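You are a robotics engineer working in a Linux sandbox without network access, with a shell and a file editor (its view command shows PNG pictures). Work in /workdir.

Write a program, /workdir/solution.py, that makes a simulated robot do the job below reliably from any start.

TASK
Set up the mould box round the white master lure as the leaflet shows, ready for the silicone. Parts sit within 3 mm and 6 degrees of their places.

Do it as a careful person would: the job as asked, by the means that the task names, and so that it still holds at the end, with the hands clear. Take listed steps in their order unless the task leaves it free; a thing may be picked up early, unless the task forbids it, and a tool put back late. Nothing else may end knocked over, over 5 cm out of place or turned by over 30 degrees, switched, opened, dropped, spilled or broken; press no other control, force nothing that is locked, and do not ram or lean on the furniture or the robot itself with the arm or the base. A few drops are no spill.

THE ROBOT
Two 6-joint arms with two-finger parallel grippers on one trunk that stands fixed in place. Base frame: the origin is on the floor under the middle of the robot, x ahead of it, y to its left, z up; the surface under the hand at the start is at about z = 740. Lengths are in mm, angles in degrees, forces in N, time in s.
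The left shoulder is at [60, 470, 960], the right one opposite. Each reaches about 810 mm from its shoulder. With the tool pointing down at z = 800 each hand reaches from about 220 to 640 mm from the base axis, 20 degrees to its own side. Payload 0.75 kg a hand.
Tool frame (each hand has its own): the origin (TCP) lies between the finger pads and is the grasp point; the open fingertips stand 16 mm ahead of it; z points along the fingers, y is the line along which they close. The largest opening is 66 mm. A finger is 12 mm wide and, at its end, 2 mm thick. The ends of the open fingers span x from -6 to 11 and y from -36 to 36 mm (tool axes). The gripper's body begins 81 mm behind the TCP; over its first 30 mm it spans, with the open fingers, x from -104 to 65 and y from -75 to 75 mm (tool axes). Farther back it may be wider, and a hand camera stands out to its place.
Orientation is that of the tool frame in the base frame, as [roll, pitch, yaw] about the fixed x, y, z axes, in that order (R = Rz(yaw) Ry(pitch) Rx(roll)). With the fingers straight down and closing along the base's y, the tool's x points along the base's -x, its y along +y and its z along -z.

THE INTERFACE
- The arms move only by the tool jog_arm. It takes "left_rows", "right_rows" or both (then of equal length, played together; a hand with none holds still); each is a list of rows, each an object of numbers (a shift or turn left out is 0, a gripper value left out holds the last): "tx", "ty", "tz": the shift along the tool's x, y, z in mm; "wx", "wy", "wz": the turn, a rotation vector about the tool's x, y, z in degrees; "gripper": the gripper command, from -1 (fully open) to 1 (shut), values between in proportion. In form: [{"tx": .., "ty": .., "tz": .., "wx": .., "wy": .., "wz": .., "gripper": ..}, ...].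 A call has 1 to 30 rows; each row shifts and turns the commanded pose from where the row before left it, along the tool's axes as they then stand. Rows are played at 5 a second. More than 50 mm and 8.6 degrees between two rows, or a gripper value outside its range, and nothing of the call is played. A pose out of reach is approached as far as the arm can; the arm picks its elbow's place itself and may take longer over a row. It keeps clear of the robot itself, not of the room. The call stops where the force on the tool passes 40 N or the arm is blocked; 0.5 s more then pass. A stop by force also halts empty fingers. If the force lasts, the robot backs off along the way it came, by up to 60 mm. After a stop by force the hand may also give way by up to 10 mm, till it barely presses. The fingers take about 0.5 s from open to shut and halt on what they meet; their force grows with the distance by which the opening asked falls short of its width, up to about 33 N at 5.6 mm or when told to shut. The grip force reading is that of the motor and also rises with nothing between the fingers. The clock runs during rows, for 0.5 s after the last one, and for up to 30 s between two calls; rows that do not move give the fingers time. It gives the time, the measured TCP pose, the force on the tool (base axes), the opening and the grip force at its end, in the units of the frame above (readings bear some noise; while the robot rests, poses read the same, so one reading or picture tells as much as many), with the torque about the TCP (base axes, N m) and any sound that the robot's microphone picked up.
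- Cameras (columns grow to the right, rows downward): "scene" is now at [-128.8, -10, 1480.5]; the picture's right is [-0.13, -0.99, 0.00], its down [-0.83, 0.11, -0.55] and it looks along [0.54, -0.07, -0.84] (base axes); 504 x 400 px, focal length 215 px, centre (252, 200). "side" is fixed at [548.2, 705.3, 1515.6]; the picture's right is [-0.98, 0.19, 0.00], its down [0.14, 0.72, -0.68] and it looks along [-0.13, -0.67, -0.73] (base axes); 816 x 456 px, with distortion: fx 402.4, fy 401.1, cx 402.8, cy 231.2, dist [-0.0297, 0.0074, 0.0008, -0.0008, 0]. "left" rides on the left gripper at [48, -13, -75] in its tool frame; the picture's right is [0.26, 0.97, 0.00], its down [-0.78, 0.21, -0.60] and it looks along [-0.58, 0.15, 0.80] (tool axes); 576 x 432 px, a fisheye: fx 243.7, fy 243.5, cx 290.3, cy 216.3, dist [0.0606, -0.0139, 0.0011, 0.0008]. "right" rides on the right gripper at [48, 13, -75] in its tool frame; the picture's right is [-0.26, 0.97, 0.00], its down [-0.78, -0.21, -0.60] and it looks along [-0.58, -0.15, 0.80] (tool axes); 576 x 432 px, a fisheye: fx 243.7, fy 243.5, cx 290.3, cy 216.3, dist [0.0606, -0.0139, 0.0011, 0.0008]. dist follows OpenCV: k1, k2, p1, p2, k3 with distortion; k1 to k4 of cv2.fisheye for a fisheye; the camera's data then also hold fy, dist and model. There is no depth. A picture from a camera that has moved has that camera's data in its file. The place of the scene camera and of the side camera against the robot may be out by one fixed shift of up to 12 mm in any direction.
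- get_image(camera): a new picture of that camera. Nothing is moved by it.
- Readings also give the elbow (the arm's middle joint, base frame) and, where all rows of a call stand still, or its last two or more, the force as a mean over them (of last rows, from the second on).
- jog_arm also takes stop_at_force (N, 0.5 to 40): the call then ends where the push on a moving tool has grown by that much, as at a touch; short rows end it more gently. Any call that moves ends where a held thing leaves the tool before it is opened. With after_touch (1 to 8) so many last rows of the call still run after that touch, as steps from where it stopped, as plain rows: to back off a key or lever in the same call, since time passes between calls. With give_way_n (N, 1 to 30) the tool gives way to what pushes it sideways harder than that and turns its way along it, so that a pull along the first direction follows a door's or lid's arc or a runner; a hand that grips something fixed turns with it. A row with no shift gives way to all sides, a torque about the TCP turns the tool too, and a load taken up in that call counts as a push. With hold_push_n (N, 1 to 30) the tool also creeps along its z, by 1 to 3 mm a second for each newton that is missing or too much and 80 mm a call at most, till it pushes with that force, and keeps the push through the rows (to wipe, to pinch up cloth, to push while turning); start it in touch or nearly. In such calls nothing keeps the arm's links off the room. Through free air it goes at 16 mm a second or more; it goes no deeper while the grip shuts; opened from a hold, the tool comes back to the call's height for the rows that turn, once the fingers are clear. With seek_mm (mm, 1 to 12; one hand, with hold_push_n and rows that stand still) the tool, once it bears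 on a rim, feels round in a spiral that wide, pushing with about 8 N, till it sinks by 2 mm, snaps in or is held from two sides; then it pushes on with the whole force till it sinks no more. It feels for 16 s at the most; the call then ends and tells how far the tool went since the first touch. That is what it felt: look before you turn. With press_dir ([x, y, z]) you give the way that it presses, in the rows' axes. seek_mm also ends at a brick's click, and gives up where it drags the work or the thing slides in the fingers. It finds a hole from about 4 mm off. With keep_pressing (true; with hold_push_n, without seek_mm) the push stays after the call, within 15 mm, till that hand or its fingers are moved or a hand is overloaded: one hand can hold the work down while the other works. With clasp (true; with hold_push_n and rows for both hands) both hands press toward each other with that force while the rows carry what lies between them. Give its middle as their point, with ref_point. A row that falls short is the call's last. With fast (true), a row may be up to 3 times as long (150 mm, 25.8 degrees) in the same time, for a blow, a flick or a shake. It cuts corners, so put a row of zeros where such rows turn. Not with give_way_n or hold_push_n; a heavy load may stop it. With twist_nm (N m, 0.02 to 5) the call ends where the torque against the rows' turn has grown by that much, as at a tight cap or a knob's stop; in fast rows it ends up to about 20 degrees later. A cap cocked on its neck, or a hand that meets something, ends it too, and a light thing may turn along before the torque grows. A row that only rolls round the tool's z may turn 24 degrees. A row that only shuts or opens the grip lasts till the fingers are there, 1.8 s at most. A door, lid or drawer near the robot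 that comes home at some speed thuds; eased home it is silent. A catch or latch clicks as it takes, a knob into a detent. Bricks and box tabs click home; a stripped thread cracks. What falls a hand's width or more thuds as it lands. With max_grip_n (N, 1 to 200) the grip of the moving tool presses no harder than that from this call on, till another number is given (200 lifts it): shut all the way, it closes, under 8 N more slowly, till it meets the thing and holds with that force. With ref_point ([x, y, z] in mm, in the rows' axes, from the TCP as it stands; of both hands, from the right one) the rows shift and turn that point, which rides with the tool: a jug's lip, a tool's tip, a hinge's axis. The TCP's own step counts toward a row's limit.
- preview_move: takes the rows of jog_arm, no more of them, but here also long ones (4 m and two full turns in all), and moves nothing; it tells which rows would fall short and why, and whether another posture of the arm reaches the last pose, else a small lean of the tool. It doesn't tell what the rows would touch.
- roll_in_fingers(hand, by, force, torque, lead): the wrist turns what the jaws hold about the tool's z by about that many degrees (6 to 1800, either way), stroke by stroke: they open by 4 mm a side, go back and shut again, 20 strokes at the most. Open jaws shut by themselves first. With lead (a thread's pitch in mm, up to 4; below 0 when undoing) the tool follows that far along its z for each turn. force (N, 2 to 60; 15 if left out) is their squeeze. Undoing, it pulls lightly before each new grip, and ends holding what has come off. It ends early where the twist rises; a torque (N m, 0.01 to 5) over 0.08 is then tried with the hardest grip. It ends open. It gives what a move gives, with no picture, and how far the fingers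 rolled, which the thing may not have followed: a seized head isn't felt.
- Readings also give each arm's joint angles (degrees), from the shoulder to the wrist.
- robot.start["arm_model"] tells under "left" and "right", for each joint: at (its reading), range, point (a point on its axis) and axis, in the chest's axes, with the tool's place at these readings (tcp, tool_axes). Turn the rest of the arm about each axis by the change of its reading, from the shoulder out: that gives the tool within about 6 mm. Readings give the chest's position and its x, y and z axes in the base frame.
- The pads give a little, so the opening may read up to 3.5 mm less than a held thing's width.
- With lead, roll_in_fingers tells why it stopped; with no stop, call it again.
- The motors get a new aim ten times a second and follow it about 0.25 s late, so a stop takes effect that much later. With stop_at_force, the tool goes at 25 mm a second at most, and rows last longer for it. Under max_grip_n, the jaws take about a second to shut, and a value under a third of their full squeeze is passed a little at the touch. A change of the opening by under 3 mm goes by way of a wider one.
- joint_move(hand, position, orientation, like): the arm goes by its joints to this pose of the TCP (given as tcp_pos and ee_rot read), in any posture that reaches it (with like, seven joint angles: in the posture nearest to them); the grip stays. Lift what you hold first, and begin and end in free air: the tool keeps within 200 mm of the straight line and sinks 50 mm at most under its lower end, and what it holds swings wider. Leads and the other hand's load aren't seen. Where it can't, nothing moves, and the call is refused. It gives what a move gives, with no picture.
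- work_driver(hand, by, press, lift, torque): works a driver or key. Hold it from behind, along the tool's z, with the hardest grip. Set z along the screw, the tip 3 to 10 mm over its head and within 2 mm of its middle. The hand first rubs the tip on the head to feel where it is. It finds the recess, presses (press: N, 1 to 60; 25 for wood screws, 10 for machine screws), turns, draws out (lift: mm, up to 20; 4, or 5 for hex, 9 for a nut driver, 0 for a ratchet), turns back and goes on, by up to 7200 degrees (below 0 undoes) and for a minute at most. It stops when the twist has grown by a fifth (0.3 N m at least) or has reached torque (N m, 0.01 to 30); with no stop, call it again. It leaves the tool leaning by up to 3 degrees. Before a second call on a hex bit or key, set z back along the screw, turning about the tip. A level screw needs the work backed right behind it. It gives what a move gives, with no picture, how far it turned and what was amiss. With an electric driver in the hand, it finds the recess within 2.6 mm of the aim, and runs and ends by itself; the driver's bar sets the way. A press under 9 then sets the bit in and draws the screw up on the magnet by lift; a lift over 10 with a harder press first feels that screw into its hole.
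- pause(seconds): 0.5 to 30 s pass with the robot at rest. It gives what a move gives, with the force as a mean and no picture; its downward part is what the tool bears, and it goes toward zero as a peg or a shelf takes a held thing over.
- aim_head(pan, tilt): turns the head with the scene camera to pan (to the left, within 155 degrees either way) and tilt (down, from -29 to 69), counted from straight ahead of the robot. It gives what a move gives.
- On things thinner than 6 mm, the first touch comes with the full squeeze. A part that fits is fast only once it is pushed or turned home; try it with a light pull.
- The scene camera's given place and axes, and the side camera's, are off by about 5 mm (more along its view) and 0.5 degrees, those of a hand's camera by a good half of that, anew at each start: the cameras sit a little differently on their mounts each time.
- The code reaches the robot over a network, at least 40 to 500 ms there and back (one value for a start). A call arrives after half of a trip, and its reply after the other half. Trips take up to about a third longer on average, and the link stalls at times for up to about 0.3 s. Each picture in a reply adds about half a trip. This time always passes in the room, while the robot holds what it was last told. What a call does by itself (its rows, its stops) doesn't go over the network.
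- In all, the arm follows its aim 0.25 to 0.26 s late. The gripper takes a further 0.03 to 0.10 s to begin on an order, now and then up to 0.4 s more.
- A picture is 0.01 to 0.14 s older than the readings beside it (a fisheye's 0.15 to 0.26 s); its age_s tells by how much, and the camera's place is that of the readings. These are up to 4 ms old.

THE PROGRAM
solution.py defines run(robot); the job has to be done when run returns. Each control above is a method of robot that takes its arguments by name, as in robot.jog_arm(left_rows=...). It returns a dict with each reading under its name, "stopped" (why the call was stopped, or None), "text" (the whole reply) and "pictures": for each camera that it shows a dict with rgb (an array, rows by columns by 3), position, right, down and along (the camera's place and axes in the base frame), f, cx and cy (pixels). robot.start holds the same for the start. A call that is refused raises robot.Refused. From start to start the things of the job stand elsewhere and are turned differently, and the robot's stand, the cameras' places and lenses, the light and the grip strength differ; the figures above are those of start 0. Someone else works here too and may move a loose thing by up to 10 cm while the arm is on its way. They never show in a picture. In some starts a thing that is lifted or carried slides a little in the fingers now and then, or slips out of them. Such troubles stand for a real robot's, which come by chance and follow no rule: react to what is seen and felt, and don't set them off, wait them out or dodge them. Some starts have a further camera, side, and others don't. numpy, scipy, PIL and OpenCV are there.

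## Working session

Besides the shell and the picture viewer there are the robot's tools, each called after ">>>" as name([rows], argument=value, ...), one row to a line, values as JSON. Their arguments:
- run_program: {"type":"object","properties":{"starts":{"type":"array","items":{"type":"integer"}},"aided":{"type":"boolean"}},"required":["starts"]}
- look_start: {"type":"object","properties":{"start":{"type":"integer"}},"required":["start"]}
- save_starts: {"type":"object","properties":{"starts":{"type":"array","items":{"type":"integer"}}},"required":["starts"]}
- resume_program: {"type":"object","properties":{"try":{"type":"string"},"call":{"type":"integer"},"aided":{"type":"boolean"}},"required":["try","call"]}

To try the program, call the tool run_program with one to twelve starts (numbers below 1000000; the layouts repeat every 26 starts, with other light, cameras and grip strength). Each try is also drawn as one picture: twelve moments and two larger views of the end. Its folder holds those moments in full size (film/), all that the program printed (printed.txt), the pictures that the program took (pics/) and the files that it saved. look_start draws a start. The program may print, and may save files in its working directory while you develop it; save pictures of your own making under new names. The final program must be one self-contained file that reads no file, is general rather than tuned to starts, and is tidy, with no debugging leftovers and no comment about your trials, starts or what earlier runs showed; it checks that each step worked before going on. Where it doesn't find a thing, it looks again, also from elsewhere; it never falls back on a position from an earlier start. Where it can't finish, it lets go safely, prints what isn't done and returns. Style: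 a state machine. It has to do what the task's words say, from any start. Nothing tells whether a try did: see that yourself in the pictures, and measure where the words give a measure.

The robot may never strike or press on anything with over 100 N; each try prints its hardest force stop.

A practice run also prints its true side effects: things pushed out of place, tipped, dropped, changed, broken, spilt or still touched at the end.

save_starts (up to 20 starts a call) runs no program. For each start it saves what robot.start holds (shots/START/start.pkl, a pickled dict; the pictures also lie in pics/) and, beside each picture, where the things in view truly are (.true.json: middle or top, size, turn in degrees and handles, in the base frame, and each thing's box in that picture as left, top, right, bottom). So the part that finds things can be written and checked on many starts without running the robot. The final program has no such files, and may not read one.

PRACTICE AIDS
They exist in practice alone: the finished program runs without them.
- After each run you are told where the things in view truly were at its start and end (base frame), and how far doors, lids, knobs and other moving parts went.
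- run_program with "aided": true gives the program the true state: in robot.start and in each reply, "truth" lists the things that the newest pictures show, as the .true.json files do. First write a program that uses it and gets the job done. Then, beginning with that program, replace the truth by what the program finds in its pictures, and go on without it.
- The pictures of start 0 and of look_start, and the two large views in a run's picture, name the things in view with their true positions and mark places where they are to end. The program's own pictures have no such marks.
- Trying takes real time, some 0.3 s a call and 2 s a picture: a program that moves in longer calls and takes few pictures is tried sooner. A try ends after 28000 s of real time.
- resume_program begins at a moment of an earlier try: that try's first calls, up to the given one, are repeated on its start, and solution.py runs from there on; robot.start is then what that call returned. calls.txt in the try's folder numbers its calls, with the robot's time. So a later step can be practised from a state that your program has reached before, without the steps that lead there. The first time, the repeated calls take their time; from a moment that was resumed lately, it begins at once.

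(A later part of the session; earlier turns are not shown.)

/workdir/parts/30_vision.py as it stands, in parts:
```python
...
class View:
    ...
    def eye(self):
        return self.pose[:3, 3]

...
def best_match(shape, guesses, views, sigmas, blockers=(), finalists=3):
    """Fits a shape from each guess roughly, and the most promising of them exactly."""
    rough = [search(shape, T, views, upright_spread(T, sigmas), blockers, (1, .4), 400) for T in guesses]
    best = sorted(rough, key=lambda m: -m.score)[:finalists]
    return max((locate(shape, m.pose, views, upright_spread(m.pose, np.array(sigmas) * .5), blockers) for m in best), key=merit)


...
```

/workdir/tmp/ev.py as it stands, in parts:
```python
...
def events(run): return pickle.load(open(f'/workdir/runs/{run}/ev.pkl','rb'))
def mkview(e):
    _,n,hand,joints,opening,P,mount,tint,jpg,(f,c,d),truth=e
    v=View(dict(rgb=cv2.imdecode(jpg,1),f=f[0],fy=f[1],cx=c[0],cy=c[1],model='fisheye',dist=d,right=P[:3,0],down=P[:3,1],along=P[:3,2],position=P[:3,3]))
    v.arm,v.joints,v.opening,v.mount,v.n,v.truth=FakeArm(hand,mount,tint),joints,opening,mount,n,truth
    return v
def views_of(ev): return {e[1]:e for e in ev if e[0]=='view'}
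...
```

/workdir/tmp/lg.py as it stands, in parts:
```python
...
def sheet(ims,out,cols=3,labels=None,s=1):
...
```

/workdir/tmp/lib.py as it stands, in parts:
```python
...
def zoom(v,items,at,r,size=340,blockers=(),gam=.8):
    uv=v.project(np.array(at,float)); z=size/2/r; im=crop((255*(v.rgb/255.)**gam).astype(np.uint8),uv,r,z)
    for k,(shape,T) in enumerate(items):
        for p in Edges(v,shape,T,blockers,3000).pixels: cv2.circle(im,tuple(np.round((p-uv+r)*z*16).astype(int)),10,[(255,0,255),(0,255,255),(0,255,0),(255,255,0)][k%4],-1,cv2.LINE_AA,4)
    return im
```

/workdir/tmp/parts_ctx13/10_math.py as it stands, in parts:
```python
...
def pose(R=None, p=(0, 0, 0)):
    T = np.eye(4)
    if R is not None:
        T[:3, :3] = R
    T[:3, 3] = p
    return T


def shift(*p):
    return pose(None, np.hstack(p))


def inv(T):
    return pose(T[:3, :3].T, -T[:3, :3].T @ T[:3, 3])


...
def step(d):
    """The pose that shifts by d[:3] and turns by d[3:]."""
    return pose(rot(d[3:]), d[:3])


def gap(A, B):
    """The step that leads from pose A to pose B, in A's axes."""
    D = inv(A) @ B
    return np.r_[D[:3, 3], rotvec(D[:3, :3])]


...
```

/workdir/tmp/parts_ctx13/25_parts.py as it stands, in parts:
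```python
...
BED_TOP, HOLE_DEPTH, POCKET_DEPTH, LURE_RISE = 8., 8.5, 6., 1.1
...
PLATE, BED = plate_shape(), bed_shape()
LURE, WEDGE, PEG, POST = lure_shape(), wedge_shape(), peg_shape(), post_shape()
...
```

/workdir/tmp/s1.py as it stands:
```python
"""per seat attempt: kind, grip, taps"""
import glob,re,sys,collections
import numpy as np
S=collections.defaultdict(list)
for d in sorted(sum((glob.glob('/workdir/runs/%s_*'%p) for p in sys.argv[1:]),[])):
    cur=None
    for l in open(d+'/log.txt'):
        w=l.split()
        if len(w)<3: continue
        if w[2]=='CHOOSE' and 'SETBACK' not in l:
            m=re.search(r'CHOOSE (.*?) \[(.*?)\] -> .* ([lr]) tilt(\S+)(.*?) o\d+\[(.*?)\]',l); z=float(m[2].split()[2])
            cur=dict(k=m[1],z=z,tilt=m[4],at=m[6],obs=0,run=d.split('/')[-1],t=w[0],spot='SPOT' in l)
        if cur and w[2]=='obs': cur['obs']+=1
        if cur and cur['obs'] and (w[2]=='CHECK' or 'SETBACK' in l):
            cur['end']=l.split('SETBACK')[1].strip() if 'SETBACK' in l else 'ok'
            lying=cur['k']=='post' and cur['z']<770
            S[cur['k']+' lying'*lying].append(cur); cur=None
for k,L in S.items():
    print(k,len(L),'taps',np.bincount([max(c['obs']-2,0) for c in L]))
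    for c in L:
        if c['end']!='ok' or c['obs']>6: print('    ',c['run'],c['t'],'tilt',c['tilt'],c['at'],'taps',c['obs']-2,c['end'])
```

```bash
cd /workdir; for s in 107 110 117 124 118 121 120; do echo "== $s"; grep -E "SETBACK|   ! " runs/023_start$s/log.txt | cut -c1-330; done; grep -h "CHECK peg" runs/023_*/log.txt | grep -E "t1[0-9][0-9]|t[2-9][0-9]$" | cut -c1-120
```

```text
== 107
 367.2 c123    ! jog_arm stopped in row 13 (left hand): the held thing left the tool; the commanded pose is now the measured one left joints allow a turn about the tool's z of: [110.0, -230.0] / stopped in row 13 (left hand): the held thing left the tool; the commanded pose is now the measured one
 367.2 c123 CARRY SETBACK the arm was stopped on its way p39
1034.1 c435 GRASP SETBACK the post was not gripped p130
== 110
 445.9 c224 SEAT SETBACK the wedge would not go into its place p63
 551.8 c279 SEAT SETBACK the place is out of reach p77
 682.2 c357 SEAT SETBACK the wedge would not go into its place p98
== 117
 593.3 c340    ! jog_arm stopped in row 7 (right hand): the held thing left the tool; the commanded pose is now the measured one right joints allow a turn about the tool's z of: [230.0, -120.0] / stopped in row 7 (right hand): the held thing left the tool; the commanded pose is now the measured one
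 593.3 c340 GRASP SETBACK the hand was stopped p97
 775.1 c447    ! jog_arm stopped in row 6 (right hand): the held thing left the tool; the commanded pose is now the measured one right joints allow a turn about the tool's z of: [150.0, -190.0] / stopped in row 6 (right hand): the held thing left the tool; the commanded pose is now the measured one
 775.1 c447 GRASP SETBACK the hand was stopped p126
 880.8 c477 CHOOSE SETBACK no way was found to move the post p137
== 124
 169.9 c64    ! jog_arm stopped in row 3 (right hand): the force on the tool passed its limit at 40 N (the readings are from after the stop); the commanded pose is now the measured one right joints allow a turn about the tool's z of: [90.0, -250.0] / stops so far: 1, the hardest at 40 N / stopped in row 3 (right hand): the force
 169.9 c64 SEAT SETBACK the hand was stopped p22
== 118
 743.3 c370 GRASP SETBACK the place is out of reach p108
== 121
 278.6 c137    ! jog_arm stopped in row 4 (left hand): the held thing left the tool; the commanded pose is now the measured one left joints allow a turn about the tool's z of: [120.0, -220.0] / stopped in row 4 (left hand): the held thing left the tool; the commanded pose is now the measured one
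 278.6 c137 GRASP SETBACK the hand was stopped p41
 414.4 c199 CHECK SETBACK the wedge does not sit in its place p57
 462.0 c220 GRASP SETBACK the wedge was not gripped p62
 520.5 c240 CHOOSE SETBACK no way was found to move the wedge p68
 566.4 c255 CHOOSE SETBACK no way was found to move the wedge p73
 667.8 c282 GRASP SETBACK the wedge was not gripped p80
 718.6 c301 CHOOSE SETBACK no way was found to move the wedge p85
1065.3 c477 GRASP SETBACK the part is no longer in the fingers p138
1240.3 c587 SEAT SETBACK the post would not go into its place p168
1364.9 c663 GRASP SETBACK the part is no longer in the fingers p186
== 120
 804.4 c380 SEAT SETBACK the post would not go into its place p111
```

```bash
cd /workdir; awk '/CHOOSE wedge/{f=1} /CHOOSE peg/{f=0} f' runs/023_start110/log.txt | grep -v "hover\|sink" | cut -c1-200 | sed 's/  */ /g'; echo; awk '/CHOOSE wedge/{f=1} /CHOOSE peg/{f=0} f' runs/023_start121/log.txt | grep -v "hover" | cut -c1-200| sed 's/  */ /g'
```

```text
 296.1 c133 CHOOSE wedge [374.1 -36.7 749.7] -> [83.9 0.0] r tilt-0 o33[2 0 0] SPOT [295.2 38.4 749.5] cpu 90
 303.7 c135 APPROACH GRASP p42 0.77/117 [375.0 -35.7 749.0] [372.0, -37.0, 750.0]
 315.2 c144 GRASP p44 hold [ 0.4 -0.2 -0.2 -0.1 0.8 -0.2] 0.73/104 0.83,0.81, o15.2 F 33.4
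 318.8 c145 CARRY SET_DOWN r tilt1 o27[2 0 0] [295.2 38.4 749.5] 
 318.8 c146 look p45 hold [ 0.4 -0.2 -0.3 -0.3 1.1 -0.3] 0.72/105 0.75,0.87, o15.2
 326.6 c151 SET_DOWN CHECK p45
 326.6 c152 CHECK wedge CHOOSE p46 0.17/77 TRUE [-1.0 -1.6 0.9] t0
 326.6 c152 CHOOSE wedge [294.8 38.8 749.4] -> [83.9 0.0] l tilt-25 o44[0 0 0] cpu 94
 340.5 c156 APPROACH GRASP p47 0.19/84 [294.2 38.6 749.1] [292.0, 37.0, 750.0]
 352.2 c164 GRASP p49 hold [ 1.2 0.4 0.4 -0.1 0.5 0.2] 0.59/89 0.58,0.68, o27.0 F 33.2
 360.5 c167 obs p50 [-0.7 5.0 43.3 1.5 7.0 0.4] 0.95/388 hold [ 3.3 0.2 -4.7 -0.2 -6.5 0.1] 0.43/89 0.54,0.77,0.77,0.78,0.38,0.67, SLID o27.0 TRUE [-0.7 5.4 39.5] t2
 363.6 c169 obs p51 [-0.9 0.9 18.2 0.4 0.6 0.1] 0.96/371 hold [ 3.2 0.2 -5.0 -0.2 -7.1 0.1] 0.75/77 0.74,0.75, o27.0 TRUE [-0.7 1.4 14.5] t6
 371.1 c174 obs p52 [-1.1 -0.4 5.8 -0.0 0.1 -0.0] 0.96/380 hold [ 3.2 0.2 -5.0 -0.2 -7.1 0.0] 0.75/77 0.72,0.76, o27.0 TRUE [-0.7 -0.6 2.5] t6
 378.7 c179 obs p53 [ 1.2 -1.1 9.6 -0.1 -0.5 0.1] 0.95/386 hold [ 3.2 0.2 -5.0 -0.2 -7.0 0.0] 0.76/77 0.71,0.72, o27.0 TRUE [ 2.3 -0.6 5.5] t7
 386.2 c184 obs p54 [-1.3 -0.9 5.8 0.2 0.2 0.1] 0.95/385 hold [ 3.2 0.2 -5.0 -0.1 -7.0 -0.0] 0.73/78 0.69,0.60, o27.0 TRUE [-0.7 -0.6 2.5] t6
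 392.0 c188 obs p55 [ 1.9 -1.3 9.6 -0.4 -0.5 0.3] 0.95/377 hold [ 3.2 0.2 -5.0 -0.1 -7.0 -0.0] 0.75/77 0.79,0.71, o27.0 TRUE [ 2.3 -1.6 5.5] t7
 399.6 c193 obs p56 [ 3.0 0.6 10.5 0.1 -0.7 0.2] 0.95/379 hold [ 3.2 0.2 -5.1 -0.1 -7.0 -0.1] 0.75/77 0.72,0.77, o27.0 TRUE [3.3 0.4 6.5] t7
 403.5 c196 obs p57 [ 0.6 -1.0 9.6 0.1 -0.4 0.1] 0.95/383 hold [ 3.2 0.2 -5.1 -0.1 -6.9 -0.1] 0.76/76 0.73,0.73, o26.8 TRUE [ 1.3 -0.6 5.5] t7
 411.1 c201 obs p58 [ 0.3 -1.5 9.5 -0.0 -0.2 0.1] 0.95/380 hold [ 3.2 0.1 -5.0 -0.1 -7.0 -0.2] 0.76/77 0.73,0.65, o26.8 TRUE [ 1.3 -1.6 5.5] t6
 418.5 c206 obs p59 [ 1.5 -1.4 9.6 -0.3 -0.4 0.3] 0.95/380 hold [ 3.2 0.1 -5.0 -0.1 -7.0 -0.2] 0.76/77 0.73,0.65, o26.8 TRUE [ 2.3 -1.6 5.5] t7
 426.5 c211 obs p60 [ 2.9 -0.7 9.7 -0.4 -0.4 0.2] 0.96/380 hold [ 3.2 0.1 -5.0 -0.1 -7.0 -0.3] 0.75/78 0.72,0.73, o26.8 TRUE [ 3.3 -0.6 5.5] t7
 430.4 c214 obs p61 [ 0.9 -1.1 9.5 -0.1 -0.6 0.1] 0.93/389 hold [ 3.2 0.1 -5.0 -0.1 -7.0 -0.3] 0.75/78 0.72,0.52, o26.8 TRUE [ 1.3 -0.6 5.5] t7
 438.0 c219 obs p62 [ 1.6 -0.6 9.2 -0.4 -0.5 0.2] 0.95/384 hold [ 3.3 -0.0 -5.1 -0.1 -6.8 -0.4] 0.75/84 0.73,0.62, o26.8 TRUE [ 2.3 -0.6 5.5] t7
 445.9 c224 obs p63 [ 1.1 -1.0 9.0 -0.7 0.0 0.4] 0.94/384 hold [ 3.3 0.0 -5.0 -0.2 -6.9 -0.5] 0.75/84 0.79,0.72, o26.8 TRUE [ 2.3 -1.6 5.5] t6
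 445.9 c224 SEAT SETBACK the wedge would not go into its place p63
 450.9 c227 RECOVER CARRY p63
 461.3 c229 CARRY SET_DOWN l tilt-32 o38[ 0 0 -6] [488.2 430.3 749.5] 
 461.3 c230 look p64 hold [ 3.1 0.1 -5.1 -0.6 -6.5 -0.2] 0.69/81 0.76,0.71, o26.8
 470.3 c235 SET_DOWN CHECK p64
 470.3 c236 CHECK wedge CHOOSE p65 0.66/113 TRUE [-1.0 -1.1 0.7] t0
 491.1 c243 INSPECT CHOOSE p67
 491.1 c243 CHOOSE wedge [486.8 430.4 749.6] -> [83.9 0.0] l tilt-25 o44[0 0 0] cpu 109
 499.6 c246 APPROACH GRASP p68 0.29/84 [486.9 430.5 749.4] [484.0, 429.0, 750.0]
 511.6 c255 GRASP p70 hold [ 1.0 0.1 -2.0 0.3 0.1 -0.6] 0.55/90 0.55,0.70, o26.8 F 32.8
 517.2 c256 CARRY SET_DOWN l tilt-25 o38[ 0 0 -2] [438.8 189.7 758.5] 
 517.2 c257 look p71 hold [ 0.9 0.1 -1.9 -0.1 0.3 0.0] 0.66/90 0.61,0.81, o26.8
 525.5 c262 SET_DOWN CHECK p71
 525.5 c263 CHECK wedge CHOOSE p72 0.43/85 TRUE [-1.7 -1.3 0.7] t0
 525.5 c263 CHOOSE wedge [438.4 190.5 758.6] -> [83.9 0.0] l tilt-25 o44[0 0 0] cpu 114
 530.3 c266 APPROACH GRASP p73 0.44/84 [437.6 190.2 758.6] [435.0, 189.0, 759.0]
 542.2 c275 GRASP p75 hold [ 0.4 0.2 -1.0 -0.3 0.7 0.4] 0.61/90 0.62,0.78, o26.8 F 32.6
 548.9 c277 obs p76 [-3.6 1.3 42.6 0.6 0.6 0.5] 0.94/401 hold [ 0.5 0.1 -0.8 -0.0 0.2 -0.1] 0.45/90 0.56,0.71,0.61,0.73,0.44,0.53, o26.8 TRUE [-3.7 1.4 44.5] t1
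 551.8 c279 obs p77 [-1.3 2.2 16.0 -0.6 -5.8 -0.6] 0.96/381 hold [ 2.2 0.0 -4.5 -0.4 6.5 0.6] 0.43/90 0.58,0.69,0.62,0.75,0.43,0.40, SLID o26.8 TRUE [-1.7 2.4 13.5] t1
 551.8 c279 SEAT SETBACK the place is out of reach p77
 557.1 c282 RECOVER CARRY p77
 567.6 c284 CARRY SET_DOWN l tilt-18 o38[ 0 1 -5] [329.5 392.6 749.5] 
 567.6 c285 look p78 hold [ 2.1 -0.0 -3.9 -0.1 7.2 0.4] 0.52/99 0.75,0.56,0.78,0.74,0.40,0.72, o26.8
 576.8 c290 SET_DOWN CHECK p78
 576.8 c291 CHECK wedge CHOOSE p79 0.09/84 TRUE [-1.6 0.1 0.8] t0
 589.4 c296 INSPECT CHOOSE p81
 589.4 c296 CHOOSE wedge [333.4 391.1 749.5] -> [83.9 0.0] l tilt-30 o44[0 0 0] cpu 126
 601.5 c300 APPROACH GRASP p82 0.12/88 [332.7 391.5 749.4] [330.0, 391.0, 750.0]
 614.2 c309 GRASP p84 hold [ 0.3 0.2 -0.6 -0.2 -0.2 0.0] 0.65/88 0.84,0.80, o26.8 F 33.1
 621.6 c311 obs p85 [-2.1 1.2 40.0 0.3 0.1 0.0] 0.97/377 hold [ 0.2 0.2 -0.8 -0.2 -0.4 0.0] 0.64/88 0.84,0.84, o26.8 TRUE [-2.7 1.4 41.5] t0
 624.0 c313 obs p86 [ 1.2 2.2 17.4 0.7 1.2 0.6] 0.96/367 hold [ 1.8 0.1 -3.7 0.2 -1.7 -0.3] 0.56/89 0.89,0.97, SLID o26.8 TRUE [ 1.3 2.4 15.5] t0
 629.0 c317 obs p87 [ 0.2 -0.7 3.9 0.2 0.5 0.2] 0.96/378 hold [ 1.7 0.0 -3.7 0.4 -2.5 -0.5] 0.97/74 0.97,0.91, o26.8 TRUE [ 0.3 -0.6 2.5] t1
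 636.5 c322 obs p88 [ 0.2 -0.2 3.9 0.1 0.0 0.1] 0.96/380 hold [ 1.7 0.0 -3.6 0.4 -2.5 -0.5] 0.90/74 0.92,0.91, o26.8 TRUE [0.3 0.4 2.5] t2
 640.2 c325 obs p89 [ 0.3 -0.1 3.9 0.3 -0.1 0.0] 0.96/383 hold [ 1.7 0.0 -3.7 0.4 -2.5 -0.6] 0.92/74 0.92,0.92, o26.8 TRUE [0.3 0.4 2.5] t2
 646.0 c329 obs p90 [ 0.7 -0.7 7.2 -0.0 -0.1 0.1] 0.94/382 hold [ 1.7 0.0 -3.7 0.4 -2.5 -0.5] 0.98/74 0.98,0.98, o26.8 TRUE [ 0.3 -0.6 5.5] t2
 651.5 c333 obs p91 [ 0.3 -0.1 3.9 0.2 -0.3 0.1] 0.97/380 hold [ 1.7 0.0 -3.6 0.4 -2.5 -0.6] 0.92/74 0.92,0.94, o26.8 TRUE [0.3 0.4 2.5] t2
 655.4 c336 obs p92 [ 1.3 -1.3 7.6 -0.2 -0.5 -0.1] 0.95/385 hold [ 1.6 0.0 -3.6 0.4 -2.5 -0.5] 0.98/74 0.98,0.97, o26.8 TRUE [ 1.3 -1.6 5.5] t2
 660.2 c340 obs p93 [ 0.2 -0.5 3.9 -0.0 -0.1 0.2] 0.95/379 hold [ 1.7 0.0 -3.6 0.4 -2.5 -0.6] 0.92/74 0.92,0.92, o26.8 TRUE [ 0.3 -0.6 2.5] t2
 666.2 c344 obs p94 [ 0.6 -1.0 7.2 -0.4 -0.4 0.4] 0.95/378 hold [ 1.7 0.0 -3.7 0.4 -2.5 -0.6] 0.93/74 0.93,0.96, o26.8 TRUE [ 0.3 -0.6 5.5] t2
 670.0 c347 obs p95 [ 2.2 -2.0 7.7 -0.6 -0.1 -0.1] 0.95/383 hold [ 1.6 0.0 -3.6 0.4 -2.6 -0.5] 0.98/74 0.98,0.97, o26.8 TRUE [ 2.3 -1.6 5.5] t2
 673.7 c350 obs p96 [-0.0 -0.9 3.9 -0.0 0.0 0.0] 0.96/382 hold [ 1.7 0.0 -3.6 0.4 -2.5 -0.6] 0.92/74 0.93,0.91, o26.8 TRUE [ 0.3 -0.6 2.5] t2
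 678.6 c354 obs p97 [ 0.3 -0.6 3.8 -0.1 -0.2 0.1] 0.95/379 hold [ 1.7 0.0 -3.6 0.4 -2.5 -0.6] 0.92/74 0.92,0.91, o26.8 TRUE [ 0.3 -0.6 2.5] t2
 682.2 c357 obs p98 [ 2.3 -0.6 7.5 -0.1 -0.6 -0.3] 0.95/385 hold [ 1.7 0.0 -3.6 0.4 -2.5 -0.5] 0.95/74 0.95,0.99, o26.8 TRUE [ 2.3 -0.6 5.5] t2
 682.2 c357 SEAT SETBACK the wedge would not go into its place p98
 687.4 c360 RECOVER CARRY p98
 697.2 c362 CARRY SET_DOWN l tilt-32 o38[ 0 -1 -4] [368.4 378.6 749.5] 
 697.2 c363 look p99 hold [ 1.4 0.1 -3.7 0.3 -2.6 -0.4] 0.81/74 0.79,0.84, o26.8
 706.0 c368 SET_DOWN CHECK p99
 706.0 c369 CHECK wedge CHOOSE p100 0.16/67 TRUE [-1.8 -1.6 0.5] t0
 721.2 c374 INSPECT CHOOSE p102
 721.2 c374 CHOOSE wedge [368.6 377.8 749.7] -> [83.9 0.0] l tilt-5 o44[0 0 0] SPOT [278.2 0.1 749.5] cpu 142
 728.2 c376 APPROACH GRASP p103 0.15/84 [368.2 377.0 749.5] [365.0, 376.0, 750.0]
 740.3 c385 GRASP p105 hold [-0.3 0.1 -0.2 0.0 -1.2 -0.0] 0.73/82 0.86,0.89, o27.0 F 33.5
 745.6 c386 CARRY SET_DOWN l tilt-6 o38[0 0 0] [278.2 0.1 749.5] 
 745.6 c387 look p106 hold [-0.3 0.1 -1.1 0.1 1.4 0.2] 0.73/82 0.94,0.97, o26.8
 753.8 c392 SET_DOWN CHECK p106
 753.8 c393 CHECK wedge CHOOSE p107 0.14/85 TRUE [-1.7 -0.7 0.6] t0
 753.8 c393 CHOOSE wedge [278.4 0.0 749.7] -> [83.9 0.0] r tilt-24 o33[2 0 0] cpu 146
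 767.9 c397 APPROACH GRASP p108 0.22/104 [277.5 -0.3 749.5] [275.0, -1.0, 750.0]
 778.4 c405 GRASP p110 hold [ 0.5 -0.6 0.7 -0.3 1.0 1.3] 0.82/122 0.82,0.80, o15.0 F 33.6
 783.7 c407 obs p111 [ 1.3 -1.7 45.6 0.7 0.1 -0.0] 0.87/293 hold [ 0.5 -0.5 0.3 -0.2 1.8 1.0] 0.85/123 0.86,0.86, o15.0 TRUE [ 1.3 -1.6 44.5] t1
 785.9 c409 obs p112 [-2.5 -0.4 13.7 -2.0 -0.2 0.4] 0.90/298 hold [ 0.5 -0.4 -0.3 -0.8 0.2 0.7] 0.75/122 0.88,0.86, o15.0 TRUE [-2.7 -0.6 11.5] t2
 793.3 c414 obs p113 [-0.5 0.8 6.8 1.4 0.5 0.1] 0.87/276 hold [ 0.7 -0.5 -0.2 -0.3 1.0 1.0] 0.88/123 0.93,0.90, o15.0 TRUE [-0.7 1.4 5.5] t1
 800.2 c419 obs p114 [ 0.8 0.3 1.4 0.1 -0.4 0.5] 0.85/278 hold [ 0.7 -0.4 0.0 -0.5 1.1 0.6] 0.80/102 0.91,0.91, o14.8 TRUE [1.3 0.4 0.5] t2
 804.3 c422 judge wedge True 0.60/110 [ 0.6 0.1 0.3 0.6 0.2 -0.3] [0.7 0.5] 0.77/440 TRUE [0.3 0.4 0.5] t0
 804.3 c422 CHECK wedge CHOOSE p115 0.60/110 TRUE [0.3 0.4 0.5] t0

 258.1 c125 CHOOSE wedge [571.5 137.9 749.6] -> [83.9 0.0] l tilt10 o44[0 0 0] cpu 94
 268.9 c129 APPROACH GRASP p40 0.74/74 [571.0 137.6 749.0] [571.0, 134.0, 750.0]
 278.6 c137 ! jog_arm stopped in row 4 (left hand): the held thing left the tool; the commanded pose is now the measured one left joints allow a turn about the tool's z of: [120.0, -220.0] / stoppe
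 278.6 c137 GRASP SETBACK the hand was stopped p41
 282.8 c140 RECOVER CHOOSE p41
 304.4 c147 INSPECT CHOOSE p43
 337.8 c157 SEARCH CHOOSE p46
 337.8 c157 CHOOSE wedge [599.9 136.4 746.4] -> [83.9 0.0] l tilt15 o23[2 0 0] cpu 111
 363.4 c160 APPROACH GRASP p47 0.71/89 [600.4 136.1 746.8] [597.0, 132.0, 750.0]
 373.4 c169 GRASP p49 hold [-0.2 0.3 4.0 0.5 1.2 1.2] 0.72/97 0.75,0.74, o15.6 F 21.0
 377.2 c171 obs p50 [-1.6 1.8 46.1 -0.1 0.5 0.1] 0.89/401 hold [0.2 0.3 3.5 0.2 1.5 1.0] 0.70/98 0.74,0.74, o15.6 TRUE [-4.3 2.6 47.5] t2
 379.3 c173 obs p51 [-1.4 1.9 15.2 -0.1 -0.5 0.7] 0.89/381 hold [0.3 0.7 2.8 0.1 0.9 0.3] 0.58/98 0.75,0.76, o15.6 TRUE [-3.3 1.6 17.5] t2
 382.8 c175 sink [-0.1 -0.3 4.6 -0.2 0.2 0.4] F [-6.4, 8.7, 4.9]
 382.8 c176 obs p52 [ 0.0 -0.5 3.9 -0.0 0.4 -0.1] 0.88/361 hold [0.1 0.8 3.3 0.1 1.1 0.7] 0.62/81 0.71,0.68, o15.6 TRUE [-2.3 -0.4 6.5] t2
 390.6 c181 sink [ 0.9 0.6 3.2 0.1 -0.1 -0.1] F [-3.2, 5.8, 8.9]
 390.6 c182 obs p53 [ 1.3 -0.5 3.2 -0.1 -0.6 0.5] 0.90/357 hold [-0.7 0.0 3.8 -0.2 0.6 0.1] 0.51/77 0.62,0.74,0.75,0.71,0.66,0.46, o15.6 TRUE [-2.3 1.6 5.5] t3
 397.2 c186 sink [ 0.2 0.0 3.0 -0.1 -0.0 -0.2] F [-4.5, 6.8, 6.3]
 397.2 c187 obs p54 [ 0.5 0.4 3.1 -0.4 0.2 -0.2] 0.88/354 hold [-0.7 0.7 3.7 0.2 0.6 0.0] 0.47/78 0.54,0.71,0.70,0.72,0.71,0.43, o15.6 TRUE [-3.3 1.6 5.5] t4
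 405.6 c192 sink [ 1.5 -1.1 3.0 -0.1 -0.2 -0.0] F [-2.9, 1.8, 8.6]
 405.6 c193 obs p55 [ 1.3 -1.7 2.8 0.5 -0.2 -0.7] 0.89/359 hold [-1.0 -0.1 4.0 -0.2 0.8 0.7] 0.58/74 0.56,0.78, o15.6 TRUE [-2.3 0.6 4.5] t5
 409.8 c196 judge wedge False 0.54/91 [ 4.1 -2.6 1.3 1.0 1.4 -0.0] [4.7 1.7] 0.85/460 TRUE [-0.3 -0.4 2.5] t14
 414.4 c199 judge wedge False 0.60/113 [ 3.6 -2.5 0.8 0.6 1.0 -0.6] [4.4 1.1] 0.86/500 TRUE [-0.3 -0.4 2.5] t14
 414.4 c199 CHECK SETBACK the wedge does not sit in its place p57
 416.7 c201 RECOVER CHOOSE p57
 430.6 c206 INSPECT CHOOSE p59
 430.6 c206 CHOOSE wedge [368.0 34.3 780.5] -> [83.9 0.0] l tilt-1 o33[2 0 0] cpu 120
 444.2 c210 APPROACH CHOOSE p60 0.51/23 [362.4 35.3 789.1] [363.0, 33.0, 782.0]
 444.2 c210 CHOOSE wedge [362.4 35.3 789.1] -> [83.9 0.0] l tilt-13 o33[2 0 0] cpu 124
 451.4 c213 APPROACH GRASP p61 0.40/19 [363.4 35.1 789.4] [363.0, 33.0, 782.0]
 462.0 c220 GRASP SETBACK the wedge was not gripped p62
 465.9 c223 RECOVER CHOOSE p62
 479.4 c228 INSPECT CHOOSE p64
 504.4 c237 SEARCH CHOOSE p67
 504.4 c237 CHOOSE wedge [361.8 37.8 785.0] -> [83.9 0.0] l tilt15 o33[2 0 0] cpu 136
 520.5 c240 APPROACH CHOOSE p68 0.24/21 [355.2 41.1 772.4] [360.0, 35.0, 783.0]
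 520.5 c240 CHOOSE SETBACK no way was found to move the wedge p68
 530.1 c242 RECOVER CHOOSE p68
 546.8 c248 INSPECT CHOOSE p70
 566.4 c255 SEARCH CHOOSE p73
 566.4 c255 CHOOSE SETBACK no way was found to move the wedge p73
 588.5 c257 RECOVER CHOOSE p73
 607.3 c263 INSPECT CHOOSE p75
 634.9 c272 SEARCH CHOOSE p78
 634.9 c272 CHOOSE wedge [362.0 37.4 786.0] -> [83.9 0.0] l tilt-11 o44[0 0 0] cpu 178
 656.1 c276 APPROACH GRASP p79 0.59/111 [361.1 38.1 786.4] [360.0, 35.0, 783.0]
 667.8 c282 GRASP SETBACK the wedge was not gripped p80
 671.9 c285 RECOVER CHOOSE p80
 687.0 c291 INSPECT CHOOSE p82
 718.6 c301 SEARCH CHOOSE p85
 718.6 c301 CHOOSE SETBACK no way was found to move the wedge p85
 730.5 c303 RECOVER CHOOSE p85
 748.5 c309 INSPECT CHOOSE p87
 780.3 c318 SEARCH CHOOSE p90
 780.3 c318 CHOOSE wedge [364.4 36.3 779.0] -> [83.9 0.0] l tilt3 o33[2 0 0] cpu 197
 800.0 c323 APPROACH GRASP p91 0.00/0 [364.2 36.9 778.9] [364.0, 34.0, 780.0]
 810.3 c331 GRASP p93 hold [ 0.2 -0.0 -1.3 0.4 0.1 -0.1] 0.52/95 0.52,0.61,0.62,0.59,0.63,0.38, o16.3 F 21.0
 813.1 c333 obs p94 [ 0.3 0.5 45.0 -0.2 0.5 0.4] 0.97/260 hold [ 0.2 -0.1 -1.3 0.4 0.0 -0.1] 0.49/96 0.49,0.59,0.62,0.57,0.60,0.48, o16.3 TRUE [ 0.7 0.6 46.5] t2
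 815.7 c335 obs p95 [ 1.1 0.4 15.7 -0.5 -0.7 0.1] 0.96/204 hold [ 0.2 -0.1 -1.7 0.1 0.7 -0.1] 0.55/96 0.57,0.79, o16.3 TRUE [ 1.7 0.6 16.5] t3
 819.9 c338 sink [-0.5 0.7 -0.5 0.1 0.2 0.2] F [-6.6, 8.0, 4.6]
 819.9 c339 obs p96 [-1.2 0.4 -1.1 0.3 -0.2 -0.3] 0.97/189 hold [-0.4 0.6 -1.0 0.4 0.7 0.3] 0.55/67 0.78,0.71,0.70,0.72,0.65,0.38, o16.3 TRUE [-0.3 0.6 0.5] t2
 824.0 c342 judge wedge True 0.60/93 [-0.3 0.1 0.1 -0.2 0.1 -0.2] [0.3 0.2] 0.95/246 TRUE [-0.3 0.6 0.5] t0
 824.0 c342 CHECK wedge CHOOSE p97 0.60/93 TRUE [-0.3 0.6 0.5] t0
```

```bash
cd /workdir; sed -n 9,32p runs/023_start124/log.txt | cut -c1-220 | sed 's/  */ /g'
```

```text
 103.1 c42 CHOOSE bed [384.4 136.5 756.4] -> [0.0 0.0] r tilt-35 o66[ 0 0 -1] cpu 73
 142.9 c45 APPROACH GRASP p18 0.96/371 [384.6 137.3 755.7] [378.0, 131.0, 757.0]
 152.7 c53 GRASP p20 hold [ 0.9 0.1 -0.4 -0.1 0.1 -0.3] 0.92/334 0.92,0.92, o57.8 F 28.5
 157.5 c55 obs p21 [ 1.0 -2.1 44.4 -0.3 0.3 -0.2] 1.00/68 hold [ 0.8 0.1 -0.6 0.4 0.0 0.0] 0.88/334 0.88,0.88, o57.8 TRUE [ 1.0 -3.0 45.0] t0
 160.1 c57 obs p22 [-0.7 -0.1 11.0 -0.0 0.6 -0.0] 0.93/130 hold [ 1.0 0.1 -0.7 0.9 -0.1 0.3] 0.88/334 0.88,0.88, o57.8 TRUE [-1.0 0.0 11.0] t0
 162.4 c58 tuck [ 3.1 -3.3 10.0 -3.9 -2.2 0.4] F [-9.2, -3.8, 1.8] o 57.8 28.9
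 163.5 c59 tuck [ 2.8 -2.8 3.6 -4.0 -1.9 0.2] F [-3.8, -1.5, 3.4] o 57.8 29.2
 165.8 c61 tuck [-0.7 -1.0 1.0 -4.1 -1.2 0.1] F [-4.9, -7.8, 8.3] o 58.0 4.3
 166.9 c62 tuck [-1.7 0.4 0.3 -3.8 -0.1 0.4] F [-16.1, -12.2, 14.3] o 58.0 4.0
 168.2 c63 tuck [-2.2 -0.3 0.1 -1.4 0.1 0.1] F [-1.4, -6.5, 5.8] o 58.1 4.8
 169.9 c64 ! jog_arm stopped in row 3 (right hand): the force on the tool passed its limit at 40 N (the readings are from after the stop); the commanded pose is now the measured one right joints allow a turn about the
 169.9 c64 SEAT SETBACK the hand was stopped p22
 174.8 c67 RECOVER CARRY p22
 176.7 c69 obs p23 [-2.1 -2.6 45.0 -0.4 0.5 -0.5] 0.99/58 hold [ 0.4 0.1 -2.3 1.1 -0.5 0.5] 0.89/339 0.88,0.88, o57.8 TRUE [-2.0 -3.0 45.0] t1
 179.4 c71 obs p24 [-1.6 -0.3 9.9 -0.1 0.7 0.2] 0.93/133 hold [ 0.7 0.1 -2.4 1.3 -0.7 0.6] 0.89/339 0.90,0.90, o57.8 TRUE [-2.0 -1.0 10.0] t0
 181.5 c72 tuck [ 3.3 -2.2 9.8 -3.7 -2.1 0.0] F [-8.8, -3.3, 0.0] o 57.8 27.8
 182.6 c73 tuck [ 2.1 -2.7 4.1 -4.0 -1.8 0.3] F [-7.1, -3.5, 3.6] o 57.8 28.3
 184.9 c75 tuck [-1.3 -1.6 0.7 -4.0 -0.9 0.1] F [-13.5, -10.3, 7.8] o 58.0 4.1
 185.9 c76 tuck [-1.8 -0.5 0.8 -3.8 -0.1 0.1] F [-20.5, -14.3, 16.3] o 58.0 3.6
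 187.0 c77 tuck [-3.5 2.5 1.0 -3.8 0.1 0.7] F [-25.3, -15.1, 16.5] o 58.0 4.0
 188.8 c78 tuck [-4.6 4.0 3.1 0.3 0.7 0.0] F [4.2, -1.0, 4.0] o 58.1 2.6
 192.1 c81 judge bed True 0.91/371 [ 0.3 0.5 0.1 -0.1 0.6 -0.0] [0.6 0.5] 0.82/289 TRUE [0.0 0.0 0.0] t0
 192.1 c81 CHECK bed CHOOSE p25 0.91/371 TRUE [-0.2 -0.2 0.0] t0
 215.5 c88 INSPECT CHOOSE p27
```

```bash
cd /workdir; python3 tmp/s1.py 023 2>&1 | tail -20; for a in "120 804.4" "121 1240.3"; do set -- $a; n=$(grep -n "^ *$2 .*SETBACK" runs/023_start$1/log.txt | cut -d: -f1); sed -n "$((n-42)),$((n+12))p" runs/023_start$1/log.txt | grep -v "hover\|sink" | cut -c1-200 | sed 's/  */ /g'; echo; done
```

```text
bed 8 taps [8]
     023_start124 103.1 tilt -35  0  0 -1 taps 0 the hand was stopped p22
lure 8 taps [0 3 3 1 1]
wedge 12 taps [1 5 1 1 2 0 0 0 0 0 0 0 2]
     023_start110 326.6 tilt -25 0 0 0 taps 12 the wedge would not go into its place p63
     023_start110 525.5 tilt -25 0 0 0 taps 0 the place is out of reach p77
     023_start110 589.4 tilt -30 0 0 0 taps 12 the wedge would not go into its place p98
     023_start121 337.8 tilt 15 2 0 0 taps 4 the wedge does not sit in its place p57
peg 32 taps [ 0 24  4  0  2  1  0  0  0  0  1]
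     023_start117 389.4 tilt 15 0 0 2 taps 10 ok
     023_start124 465.5 tilt 0 0 0 2 taps 5 ok
post lying 8 taps [0 6 1 1]
post 26 taps [ 0 16  1  2  2  3  0  0  0  0  0  0  2]
     023_start107 1323.8 tilt 15  0  0 13 taps 5 ok
     023_start116 661.8 tilt 10  0  0 13 taps 5 ok
     023_start120 679.5 tilt -30  0  0 13 taps 12 the post would not go into its place p111
     023_start121 1148.2 tilt 15  0  0 13 taps 12 the post would not go into its place p168
     023_start121 1276.2 tilt 20  0  0 19 taps 5 ok
long wall 16 taps [ 0 10  5  1]
short wall 16 taps [ 0 13  2  1]
 679.5 c308 CHECK post CHOOSE p94 0.90/143 TRUE [ 0.9 0.7 -0.2] t180
 679.5 c308 CHOOSE post [ 323.4 -174.2 771.7] -> [103.0 32.0] r tilt-30 o36[ 0 0 13] cpu 134
 687.6 c311 APPROACH GRASP p95 0.78/177 [ 323.5 -173.5 770.8] [325.0, -173.0, 771.0]
 700.8 c320 GRASP p97 hold [ 0.3 -0.1 -0.7 -0.5 -0.7 0.1] 0.83/118 0.76,0.78, o19.0 F 33.0
 709.8 c323 obs p98 [-1.9 -2.1 42.2 -0.5 0.0 0.2] 0.92/274 hold [ 0.1 -0.1 -0.8 -0.4 -1.0 -0.1] 0.82/116 0.86,0.85, o19.0 TRUE [-1.9 -1.3 42.8] t1
 712.3 c325 obs p99 [ 1.3 0.3 35.4 -0.3 -0.6 -0.4] 0.91/263 hold [ 0.0 0.0 -1.0 -0.5 -1.6 0.1] 0.83/115 0.82,0.80, o19.0 TRUE [ 1.1 1.7 36.8] t1
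 722.4 c331 obs p100 [-1.1 -0.7 10.1 -1.6 0.5 0.1] 0.88/249 hold [-0.4 -0.1 -1.1 -0.1 -3.4 0.4] 0.73/124 0.72,0.72, o19.0 TRUE [-0.9 1.7 11.8] t2
 731.4 c336 obs p101 [-0.6 1.9 10.0 3.5 -0.0 0.2] 0.93/240 hold [ 0.4 -0.3 -0.6 0.0 -0.1 0.2] 0.75/126 0.76,0.77, o19.0 TRUE [ 0.1 1.7 11.8] t4
 740.0 c341 obs p102 [ 0.4 -0.4 9.8 -1.8 0.2 -0.1] 0.92/258 hold [-0.1 -0.2 -0.8 0.1 -2.1 0.4] 0.78/116 0.82,0.79, o19.0 TRUE [ 1.1 0.7 10.8] t0
 744.4 c344 obs p103 [ 0.6 1.5 10.4 2.0 -0.1 -0.3] 0.89/252 hold [ 0.4 -0.1 -0.7 -0.2 -0.1 0.4] 0.79/126 0.80,0.79, o19.0 TRUE [ 1.1 1.7 11.8] t2
 754.5 c350 obs p104 [ 0.3 -0.3 9.6 -1.2 -0.1 0.1] 0.91/259 hold [ 0.0 -0.1 -0.8 -0.2 -1.5 0.4] 0.80/119 0.81,0.83, o19.0 TRUE [ 0.1 0.7 10.8] t0
 759.1 c353 obs p105 [ 0.8 0.2 10.3 -0.4 0.1 -0.1] 0.95/205 hold [-0.1 -0.1 -1.0 -0.2 -2.1 0.5] 0.81/118 0.79,0.75, o19.0 TRUE [ 1.1 1.7 11.8] t2
 768.0 c358 obs p106 [ 0.1 0.4 10.2 -1.0 -0.1 0.4] 0.92/242 hold [-0.3 -0.1 -1.2 -0.1 -3.2 0.4] 0.77/118 0.80,0.73, o19.0 TRUE [ 0.1 2.7 11.8] t2
 772.5 c361 obs p107 [-0.9 1.9 9.9 2.8 0.2 0.5] 0.89/245 hold [ 0.4 -0.2 -0.6 -0.0 -0.2 0.1] 0.74/126 0.74,0.74, o19.0 TRUE [-0.9 1.7 11.8] t3
 780.4 c366 obs p108 [ 0.7 -0.4 9.9 -2.1 0.4 -0.5] 0.93/207 hold [-0.0 -0.0 -1.2 -0.1 -2.9 0.4] 0.80/115 0.81,0.78, o19.0 TRUE [ 1.1 0.7 10.8] t0
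 789.2 c371 obs p109 [-0.8 2.7 10.1 2.1 0.1 0.4] 0.90/247 hold [ 0.4 -0.2 -0.6 0.1 -0.9 -0.0] 0.74/123 0.75,0.74, o19.0 TRUE [-0.9 2.7 11.8] t2
 795.7 c375 obs p110 [ 0.5 -0.6 9.5 -0.1 0.1 -0.3] 0.89/247 hold [ 0.4 -0.2 -0.6 0.1 -1.2 0.1] 0.82/121 0.82,0.81, o19.0 TRUE [ 1.1 -0.3 10.8] t0
 804.4 c380 obs p111 [ 1.1 -0.2 10.2 -2.5 -0.1 -0.5] 0.94/220 hold [-0.2 -0.0 -1.2 -0.2 -3.6 0.4] 0.78/122 0.84,0.75, o19.0 TRUE [ 1.1 1.7 11.8] t0
 804.4 c380 SEAT SETBACK the post would not go into its place p111
 810.8 c383 RECOVER CARRY p111
 817.9 c384 CARRY SET_DOWN r tilt-34 o30[-1 0 12] [ 305.6 -421.0 771.0] 
 817.9 c385 look p112 hold [ 0.0 0.1 -0.9 -0.2 -1.7 -0.4] 0.68/114 0.66,0.68, o19.0
 826.7 c390 SET_DOWN CHECK p112
 826.7 c391 CHECK post CHOOSE p113 0.75/171 TRUE [-0.7 0.2 0.4] t0
 839.5 c396 INSPECT CHOOSE p115
 839.5 c396 CHOOSE post [ 306.0 -422.1 770.9] -> [103.0 32.0] r tilt-30 o36[ 0 0 13] cpu 146
 848.5 c398 APPROACH GRASP p116 0.84/124 [ 305.8 -421.9 770.9] [307.0, -421.0, 771.0]
 861.2 c407 GRASP p118 hold [-0.0 -0.0 -2.0 0.1 -0.7 -0.3] 0.68/121 0.70,0.70, o19.0 F 33.6
 868.2 c409 obs p119 [-0.6 -3.7 40.3 -0.1 0.2 -0.3] 0.92/274 hold [-0.3 -0.1 -2.0 0.0 -0.5 0.1] 0.78/122 0.77,0.78, o19.0 TRUE [-0.9 -3.3 41.8] t0
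 870.8 c411 obs p120 [-0.2 -2.7 30.3 -0.8 0.1 -0.1] 0.90/279 hold [-0.3 -0.1 -2.0 0.0 -0.6 0.1] 0.83/122 0.84,0.84, o19.0 TRUE [ 0.1 -2.3 31.8] t0

1148.2 c520 CHECK post CHOOSE p151 0.61/164 TRUE [ 0.4 0.1 -0.2] t0
1148.2 c520 CHOOSE post [ 615.7 -339.6 770.8] -> [103.0 -32.0] r tilt15 o36[ 0 0 13] cpu 251
1156.5 c523 APPROACH GRASP p152 0.80/173 [ 614.5 -339.4 771.1] [613.0, -342.0, 771.0]
1166.3 c532 GRASP p154 hold [-0.5 0.1 -0.6 -0.2 -0.2 0.2] 0.76/186 0.75,0.74, o19.4 F 20.9
1171.7 c534 obs p155 [-0.4 -0.8 43.9 -0.4 0.7 0.7] 0.87/452 hold [-0.7 0.1 -0.4 -0.5 0.4 -0.4] 0.78/185 0.78,0.78, o19.4 TRUE [-0.3 0.3 43.8] t0
1173.3 c536 obs p156 [-0.0 -0.4 33.5 0.1 0.2 -0.2] 0.88/422 hold [-0.6 0.2 -0.7 -0.6 0.2 -0.1] 0.74/186 0.72,0.71, o19.4 TRUE [-0.3 0.3 32.8] t0
1176.6 c539 obs p157 [ 0.4 1.1 24.0 0.4 -0.3 -0.1] 0.90/406 hold [-0.5 0.2 -0.9 -0.5 0.1 -0.1] 0.73/187 0.73,0.74, o19.4 TRUE [ 0.7 2.3 23.8] t1
1181.8 c543 obs p158 [ 0.8 0.6 24.0 0.0 -0.1 0.2] 0.89/407 hold [-0.5 0.2 -0.9 -0.5 0.0 -0.3] 0.72/186 0.69,0.68, o19.4 TRUE [ 0.7 1.3 23.8] t0
1188.3 c548 obs p159 [ 0.2 -0.5 11.0 -2.0 0.9 -0.3] 0.89/382 hold [-0.2 0.2 -0.6 -0.4 1.9 0.0] 0.71/166 0.73,0.71, o19.4 TRUE [ 0.7 1.3 10.8] t0
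1191.5 c551 obs p160 [ 0.3 2.2 11.6 1.4 -1.1 0.0] 0.82/384 hold [-0.4 0.2 -1.0 -0.3 0.8 0.1] 0.73/179 0.73,0.73, o19.4 TRUE [ 0.7 3.3 11.8] t2
1199.9 c557 obs p161 [-0.7 0.8 11.1 -2.3 1.4 -0.3] 0.83/373 hold [-0.1 0.2 -0.8 -0.4 3.6 0.3] 0.64/161 0.64,0.65, o19.4 TRUE [-0.3 2.3 11.8] t1
1207.0 c562 obs p162 [-0.1 0.6 11.2 -0.0 0.1 0.6] 0.78/391 hold [-0.3 0.1 -0.9 -0.4 4.1 0.0] 0.64/164 0.68,0.65, o19.4 TRUE [ 0.7 1.3 11.8] t0
1214.6 c567 obs p163 [ 3.1 4.6 11.4 -0.0 -0.2 -0.1] 0.83/365 hold [-0.5 0.1 -0.7 -0.3 4.7 0.1] 0.64/172 0.65,0.64, o19.4 TRUE [ 3.7 5.3 11.8] t0
1217.9 c570 obs p164 [-0.4 -0.6 8.9 0.5 -0.4 -0.1] 0.84/425 hold [ 0.5 0.3 0.5 -0.3 4.0 -0.0] 0.68/153 0.66,0.71, o19.4 TRUE [-0.3 0.3 8.8] t0
1226.0 c576 obs p165 [ 0.6 0.8 11.2 -0.6 0.4 -0.3] 0.81/388 hold [ 0.4 0.3 0.5 -0.3 4.5 0.1] 0.69/164 0.68,0.72, o19.4 TRUE [ 0.7 1.3 10.8] t1
1230.0 c579 obs p166 [ 0.9 3.7 12.0 0.4 -0.2 -0.1] 0.80/373 hold [ 0.5 0.2 0.6 -0.1 5.0 0.1] 0.67/170 0.65,0.68, o19.4 TRUE [ 1.7 4.3 11.8] t0
1233.4 c582 obs p167 [-0.2 -0.6 9.6 0.3 -0.0 0.0] 0.85/409 hold [ 0.5 0.3 0.5 -0.2 4.9 0.1] 0.70/153 0.63,0.71, o19.4 TRUE [-0.3 0.3 9.8] t1
1240.3 c587 obs p168 [ 0.1 -0.0 11.1 -0.0 -0.0 -0.1] 0.78/398 hold [0.4 0.2 0.7 0.0 5.1 0.0] 0.66/158 0.57,0.70, o19.4 TRUE [ 0.7 1.3 10.8] t1
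1240.3 c587 SEAT SETBACK the post would not go into its place p168
1246.0 c590 RECOVER CARRY p168
1251.8 c591 CARRY SET_DOWN r tilt20 o30[ 0 0 14] [ 638.6 -307.7 771.0] 
1251.8 c592 look p169 hold [0.1 0.1 0.7 0.0 3.8 0.5] 0.72/184 0.73,0.75, o19.4
1259.4 c597 SET_DOWN CHECK p169
1259.4 c598 CHECK post CHOOSE p170 0.81/157 TRUE [-1.0 0.8 0.6] t0
1276.2 c604 INSPECT CHOOSE p172
1276.2 c604 CHOOSE post [ 638.1 -308.3 770.7] -> [103.0 -32.0] r tilt20 o36[ 0 0 19] cpu 267
1287.9 c607 APPROACH GRASP p173 0.69/189 [ 637.9 -308.1 771.0] [636.0, -311.0, 771.0]
1298.5 c616 GRASP p175 hold [-1.4 -0.1 -1.0 -0.1 -0.3 0.6] 0.75/183 0.74,0.74, o19.4 F 21.2
1303.8 c618 obs p176 [-0.0 -0.0 43.5 0.8 0.3 0.8] 0.80/447 hold [-1.2 -0.0 -0.8 -0.6 -0.2 0.2] 0.70/180 0.70,0.71, o19.4 TRUE [ 0.7 1.3 43.8] t1
1305.8 c620 obs p177 [ 1.2 -1.6 31.9 -0.3 -0.1 0.1] 0.82/456 hold [-1.1 0.0 -0.9 -0.5 -0.1 0.1] 0.71/179 0.72,0.73, o19.4 TRUE [ 1.7 -0.7 32.8] t1
```

```bash
cd /workdir; cat > tmp/w4.py <<'E'
from ev import *
ims,labs=[],[]
for run,ns in (('023_start121',(56,57,60)),('022_start43',(44,45,48))):
    ev=events(run); V=views_of(ev)
    for n in ns:
        v=mkview(V[n]); ms=[e for e in ev if e[0]=='match' and e[1]==n and e[2]=='wedge']; e=ms[0]
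        T=v.pose@inv(e[7])@e[3]; M=v.pose@inv(e[7])@e[4]
        if n in(60,48): T=seat
        else: seat=T
        bed=T@inv(pose(np.eye(3),(83.9, 0, BED_TOP - POCKET_DEPTH + 9.5))); bl=[(BED,bed)]
        t=[t for t in v.truth if 'wedge' in t['name']][0]
        t0=time.time()
        g=[shift(0,0,3)@T@step(np.r_[0,0,0,a,b,0]) for a in (-30,-15,0,15,30) for b in (-15,0,15)]
        m=best_match(WEDGE,g,[v],(2.5,2.5,1.5,5,5,4),bl,5)
        print(run,n,'old %.2f'%e[5],gap(T,M),'new %.2f/%d'%(m.score,m.count),gap(T,m.pose),t['tilt'],'%.1fs'%(time.time()-t0))
        ims.append(zoom(v,[(WEDGE,m.pose)],T[:3,3],45,400,bl)); labs.append('%s p%d'%(run,n))
sheet(ims,'/workdir/tmp/a.png',3,labs)
E
python3 tmp/w4.py
```

```text
023_start121 56 old 0.54 [-4.84  0.5   1.28 -0.26 -1.69 -0.02] new 0.62/107 [  0.13   1.52   3.48  -2.6  -14.64  -1.15] 14 0.2s
023_start121 57 old 0.60 [-4.34  0.69  0.84 -0.12 -1.13 -0.56] new 0.60/112 [  0.32   0.2    4.37   0.67 -13.81   0.09] 14 0.1s
023_start121 60 old 0.55 [-3.72  0.71  0.57  0.2  -1.07 -2.91] new 0.61/109 [  0.72   1.75   3.46  -3.   -15.22  -0.22] 14 0.2s
022_start43 44 old 0.55 [-0.23  4.49  1.35 -0.32 -0.12  0.65] new 0.70/97 [ -0.59   3.69   2.3  -37.07  -5.81  -3.92] 36 0.2s
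022_start43 45 old 0.62 [ 3.48 -3.89 -0.33  0.46 -1.45  0.43] new 0.70/91 [ -0.84   3.57   1.78 -34.65  -4.37  -0.22] 36 0.1s
022_start43 48 old 0.60 [ 4.53 -1.42 -1.09  0.94 -1.37  0.74] new 0.80/108 [  0.54   3.91   4.13 -39.22  -6.92  -2.28] 36 0.1s
```

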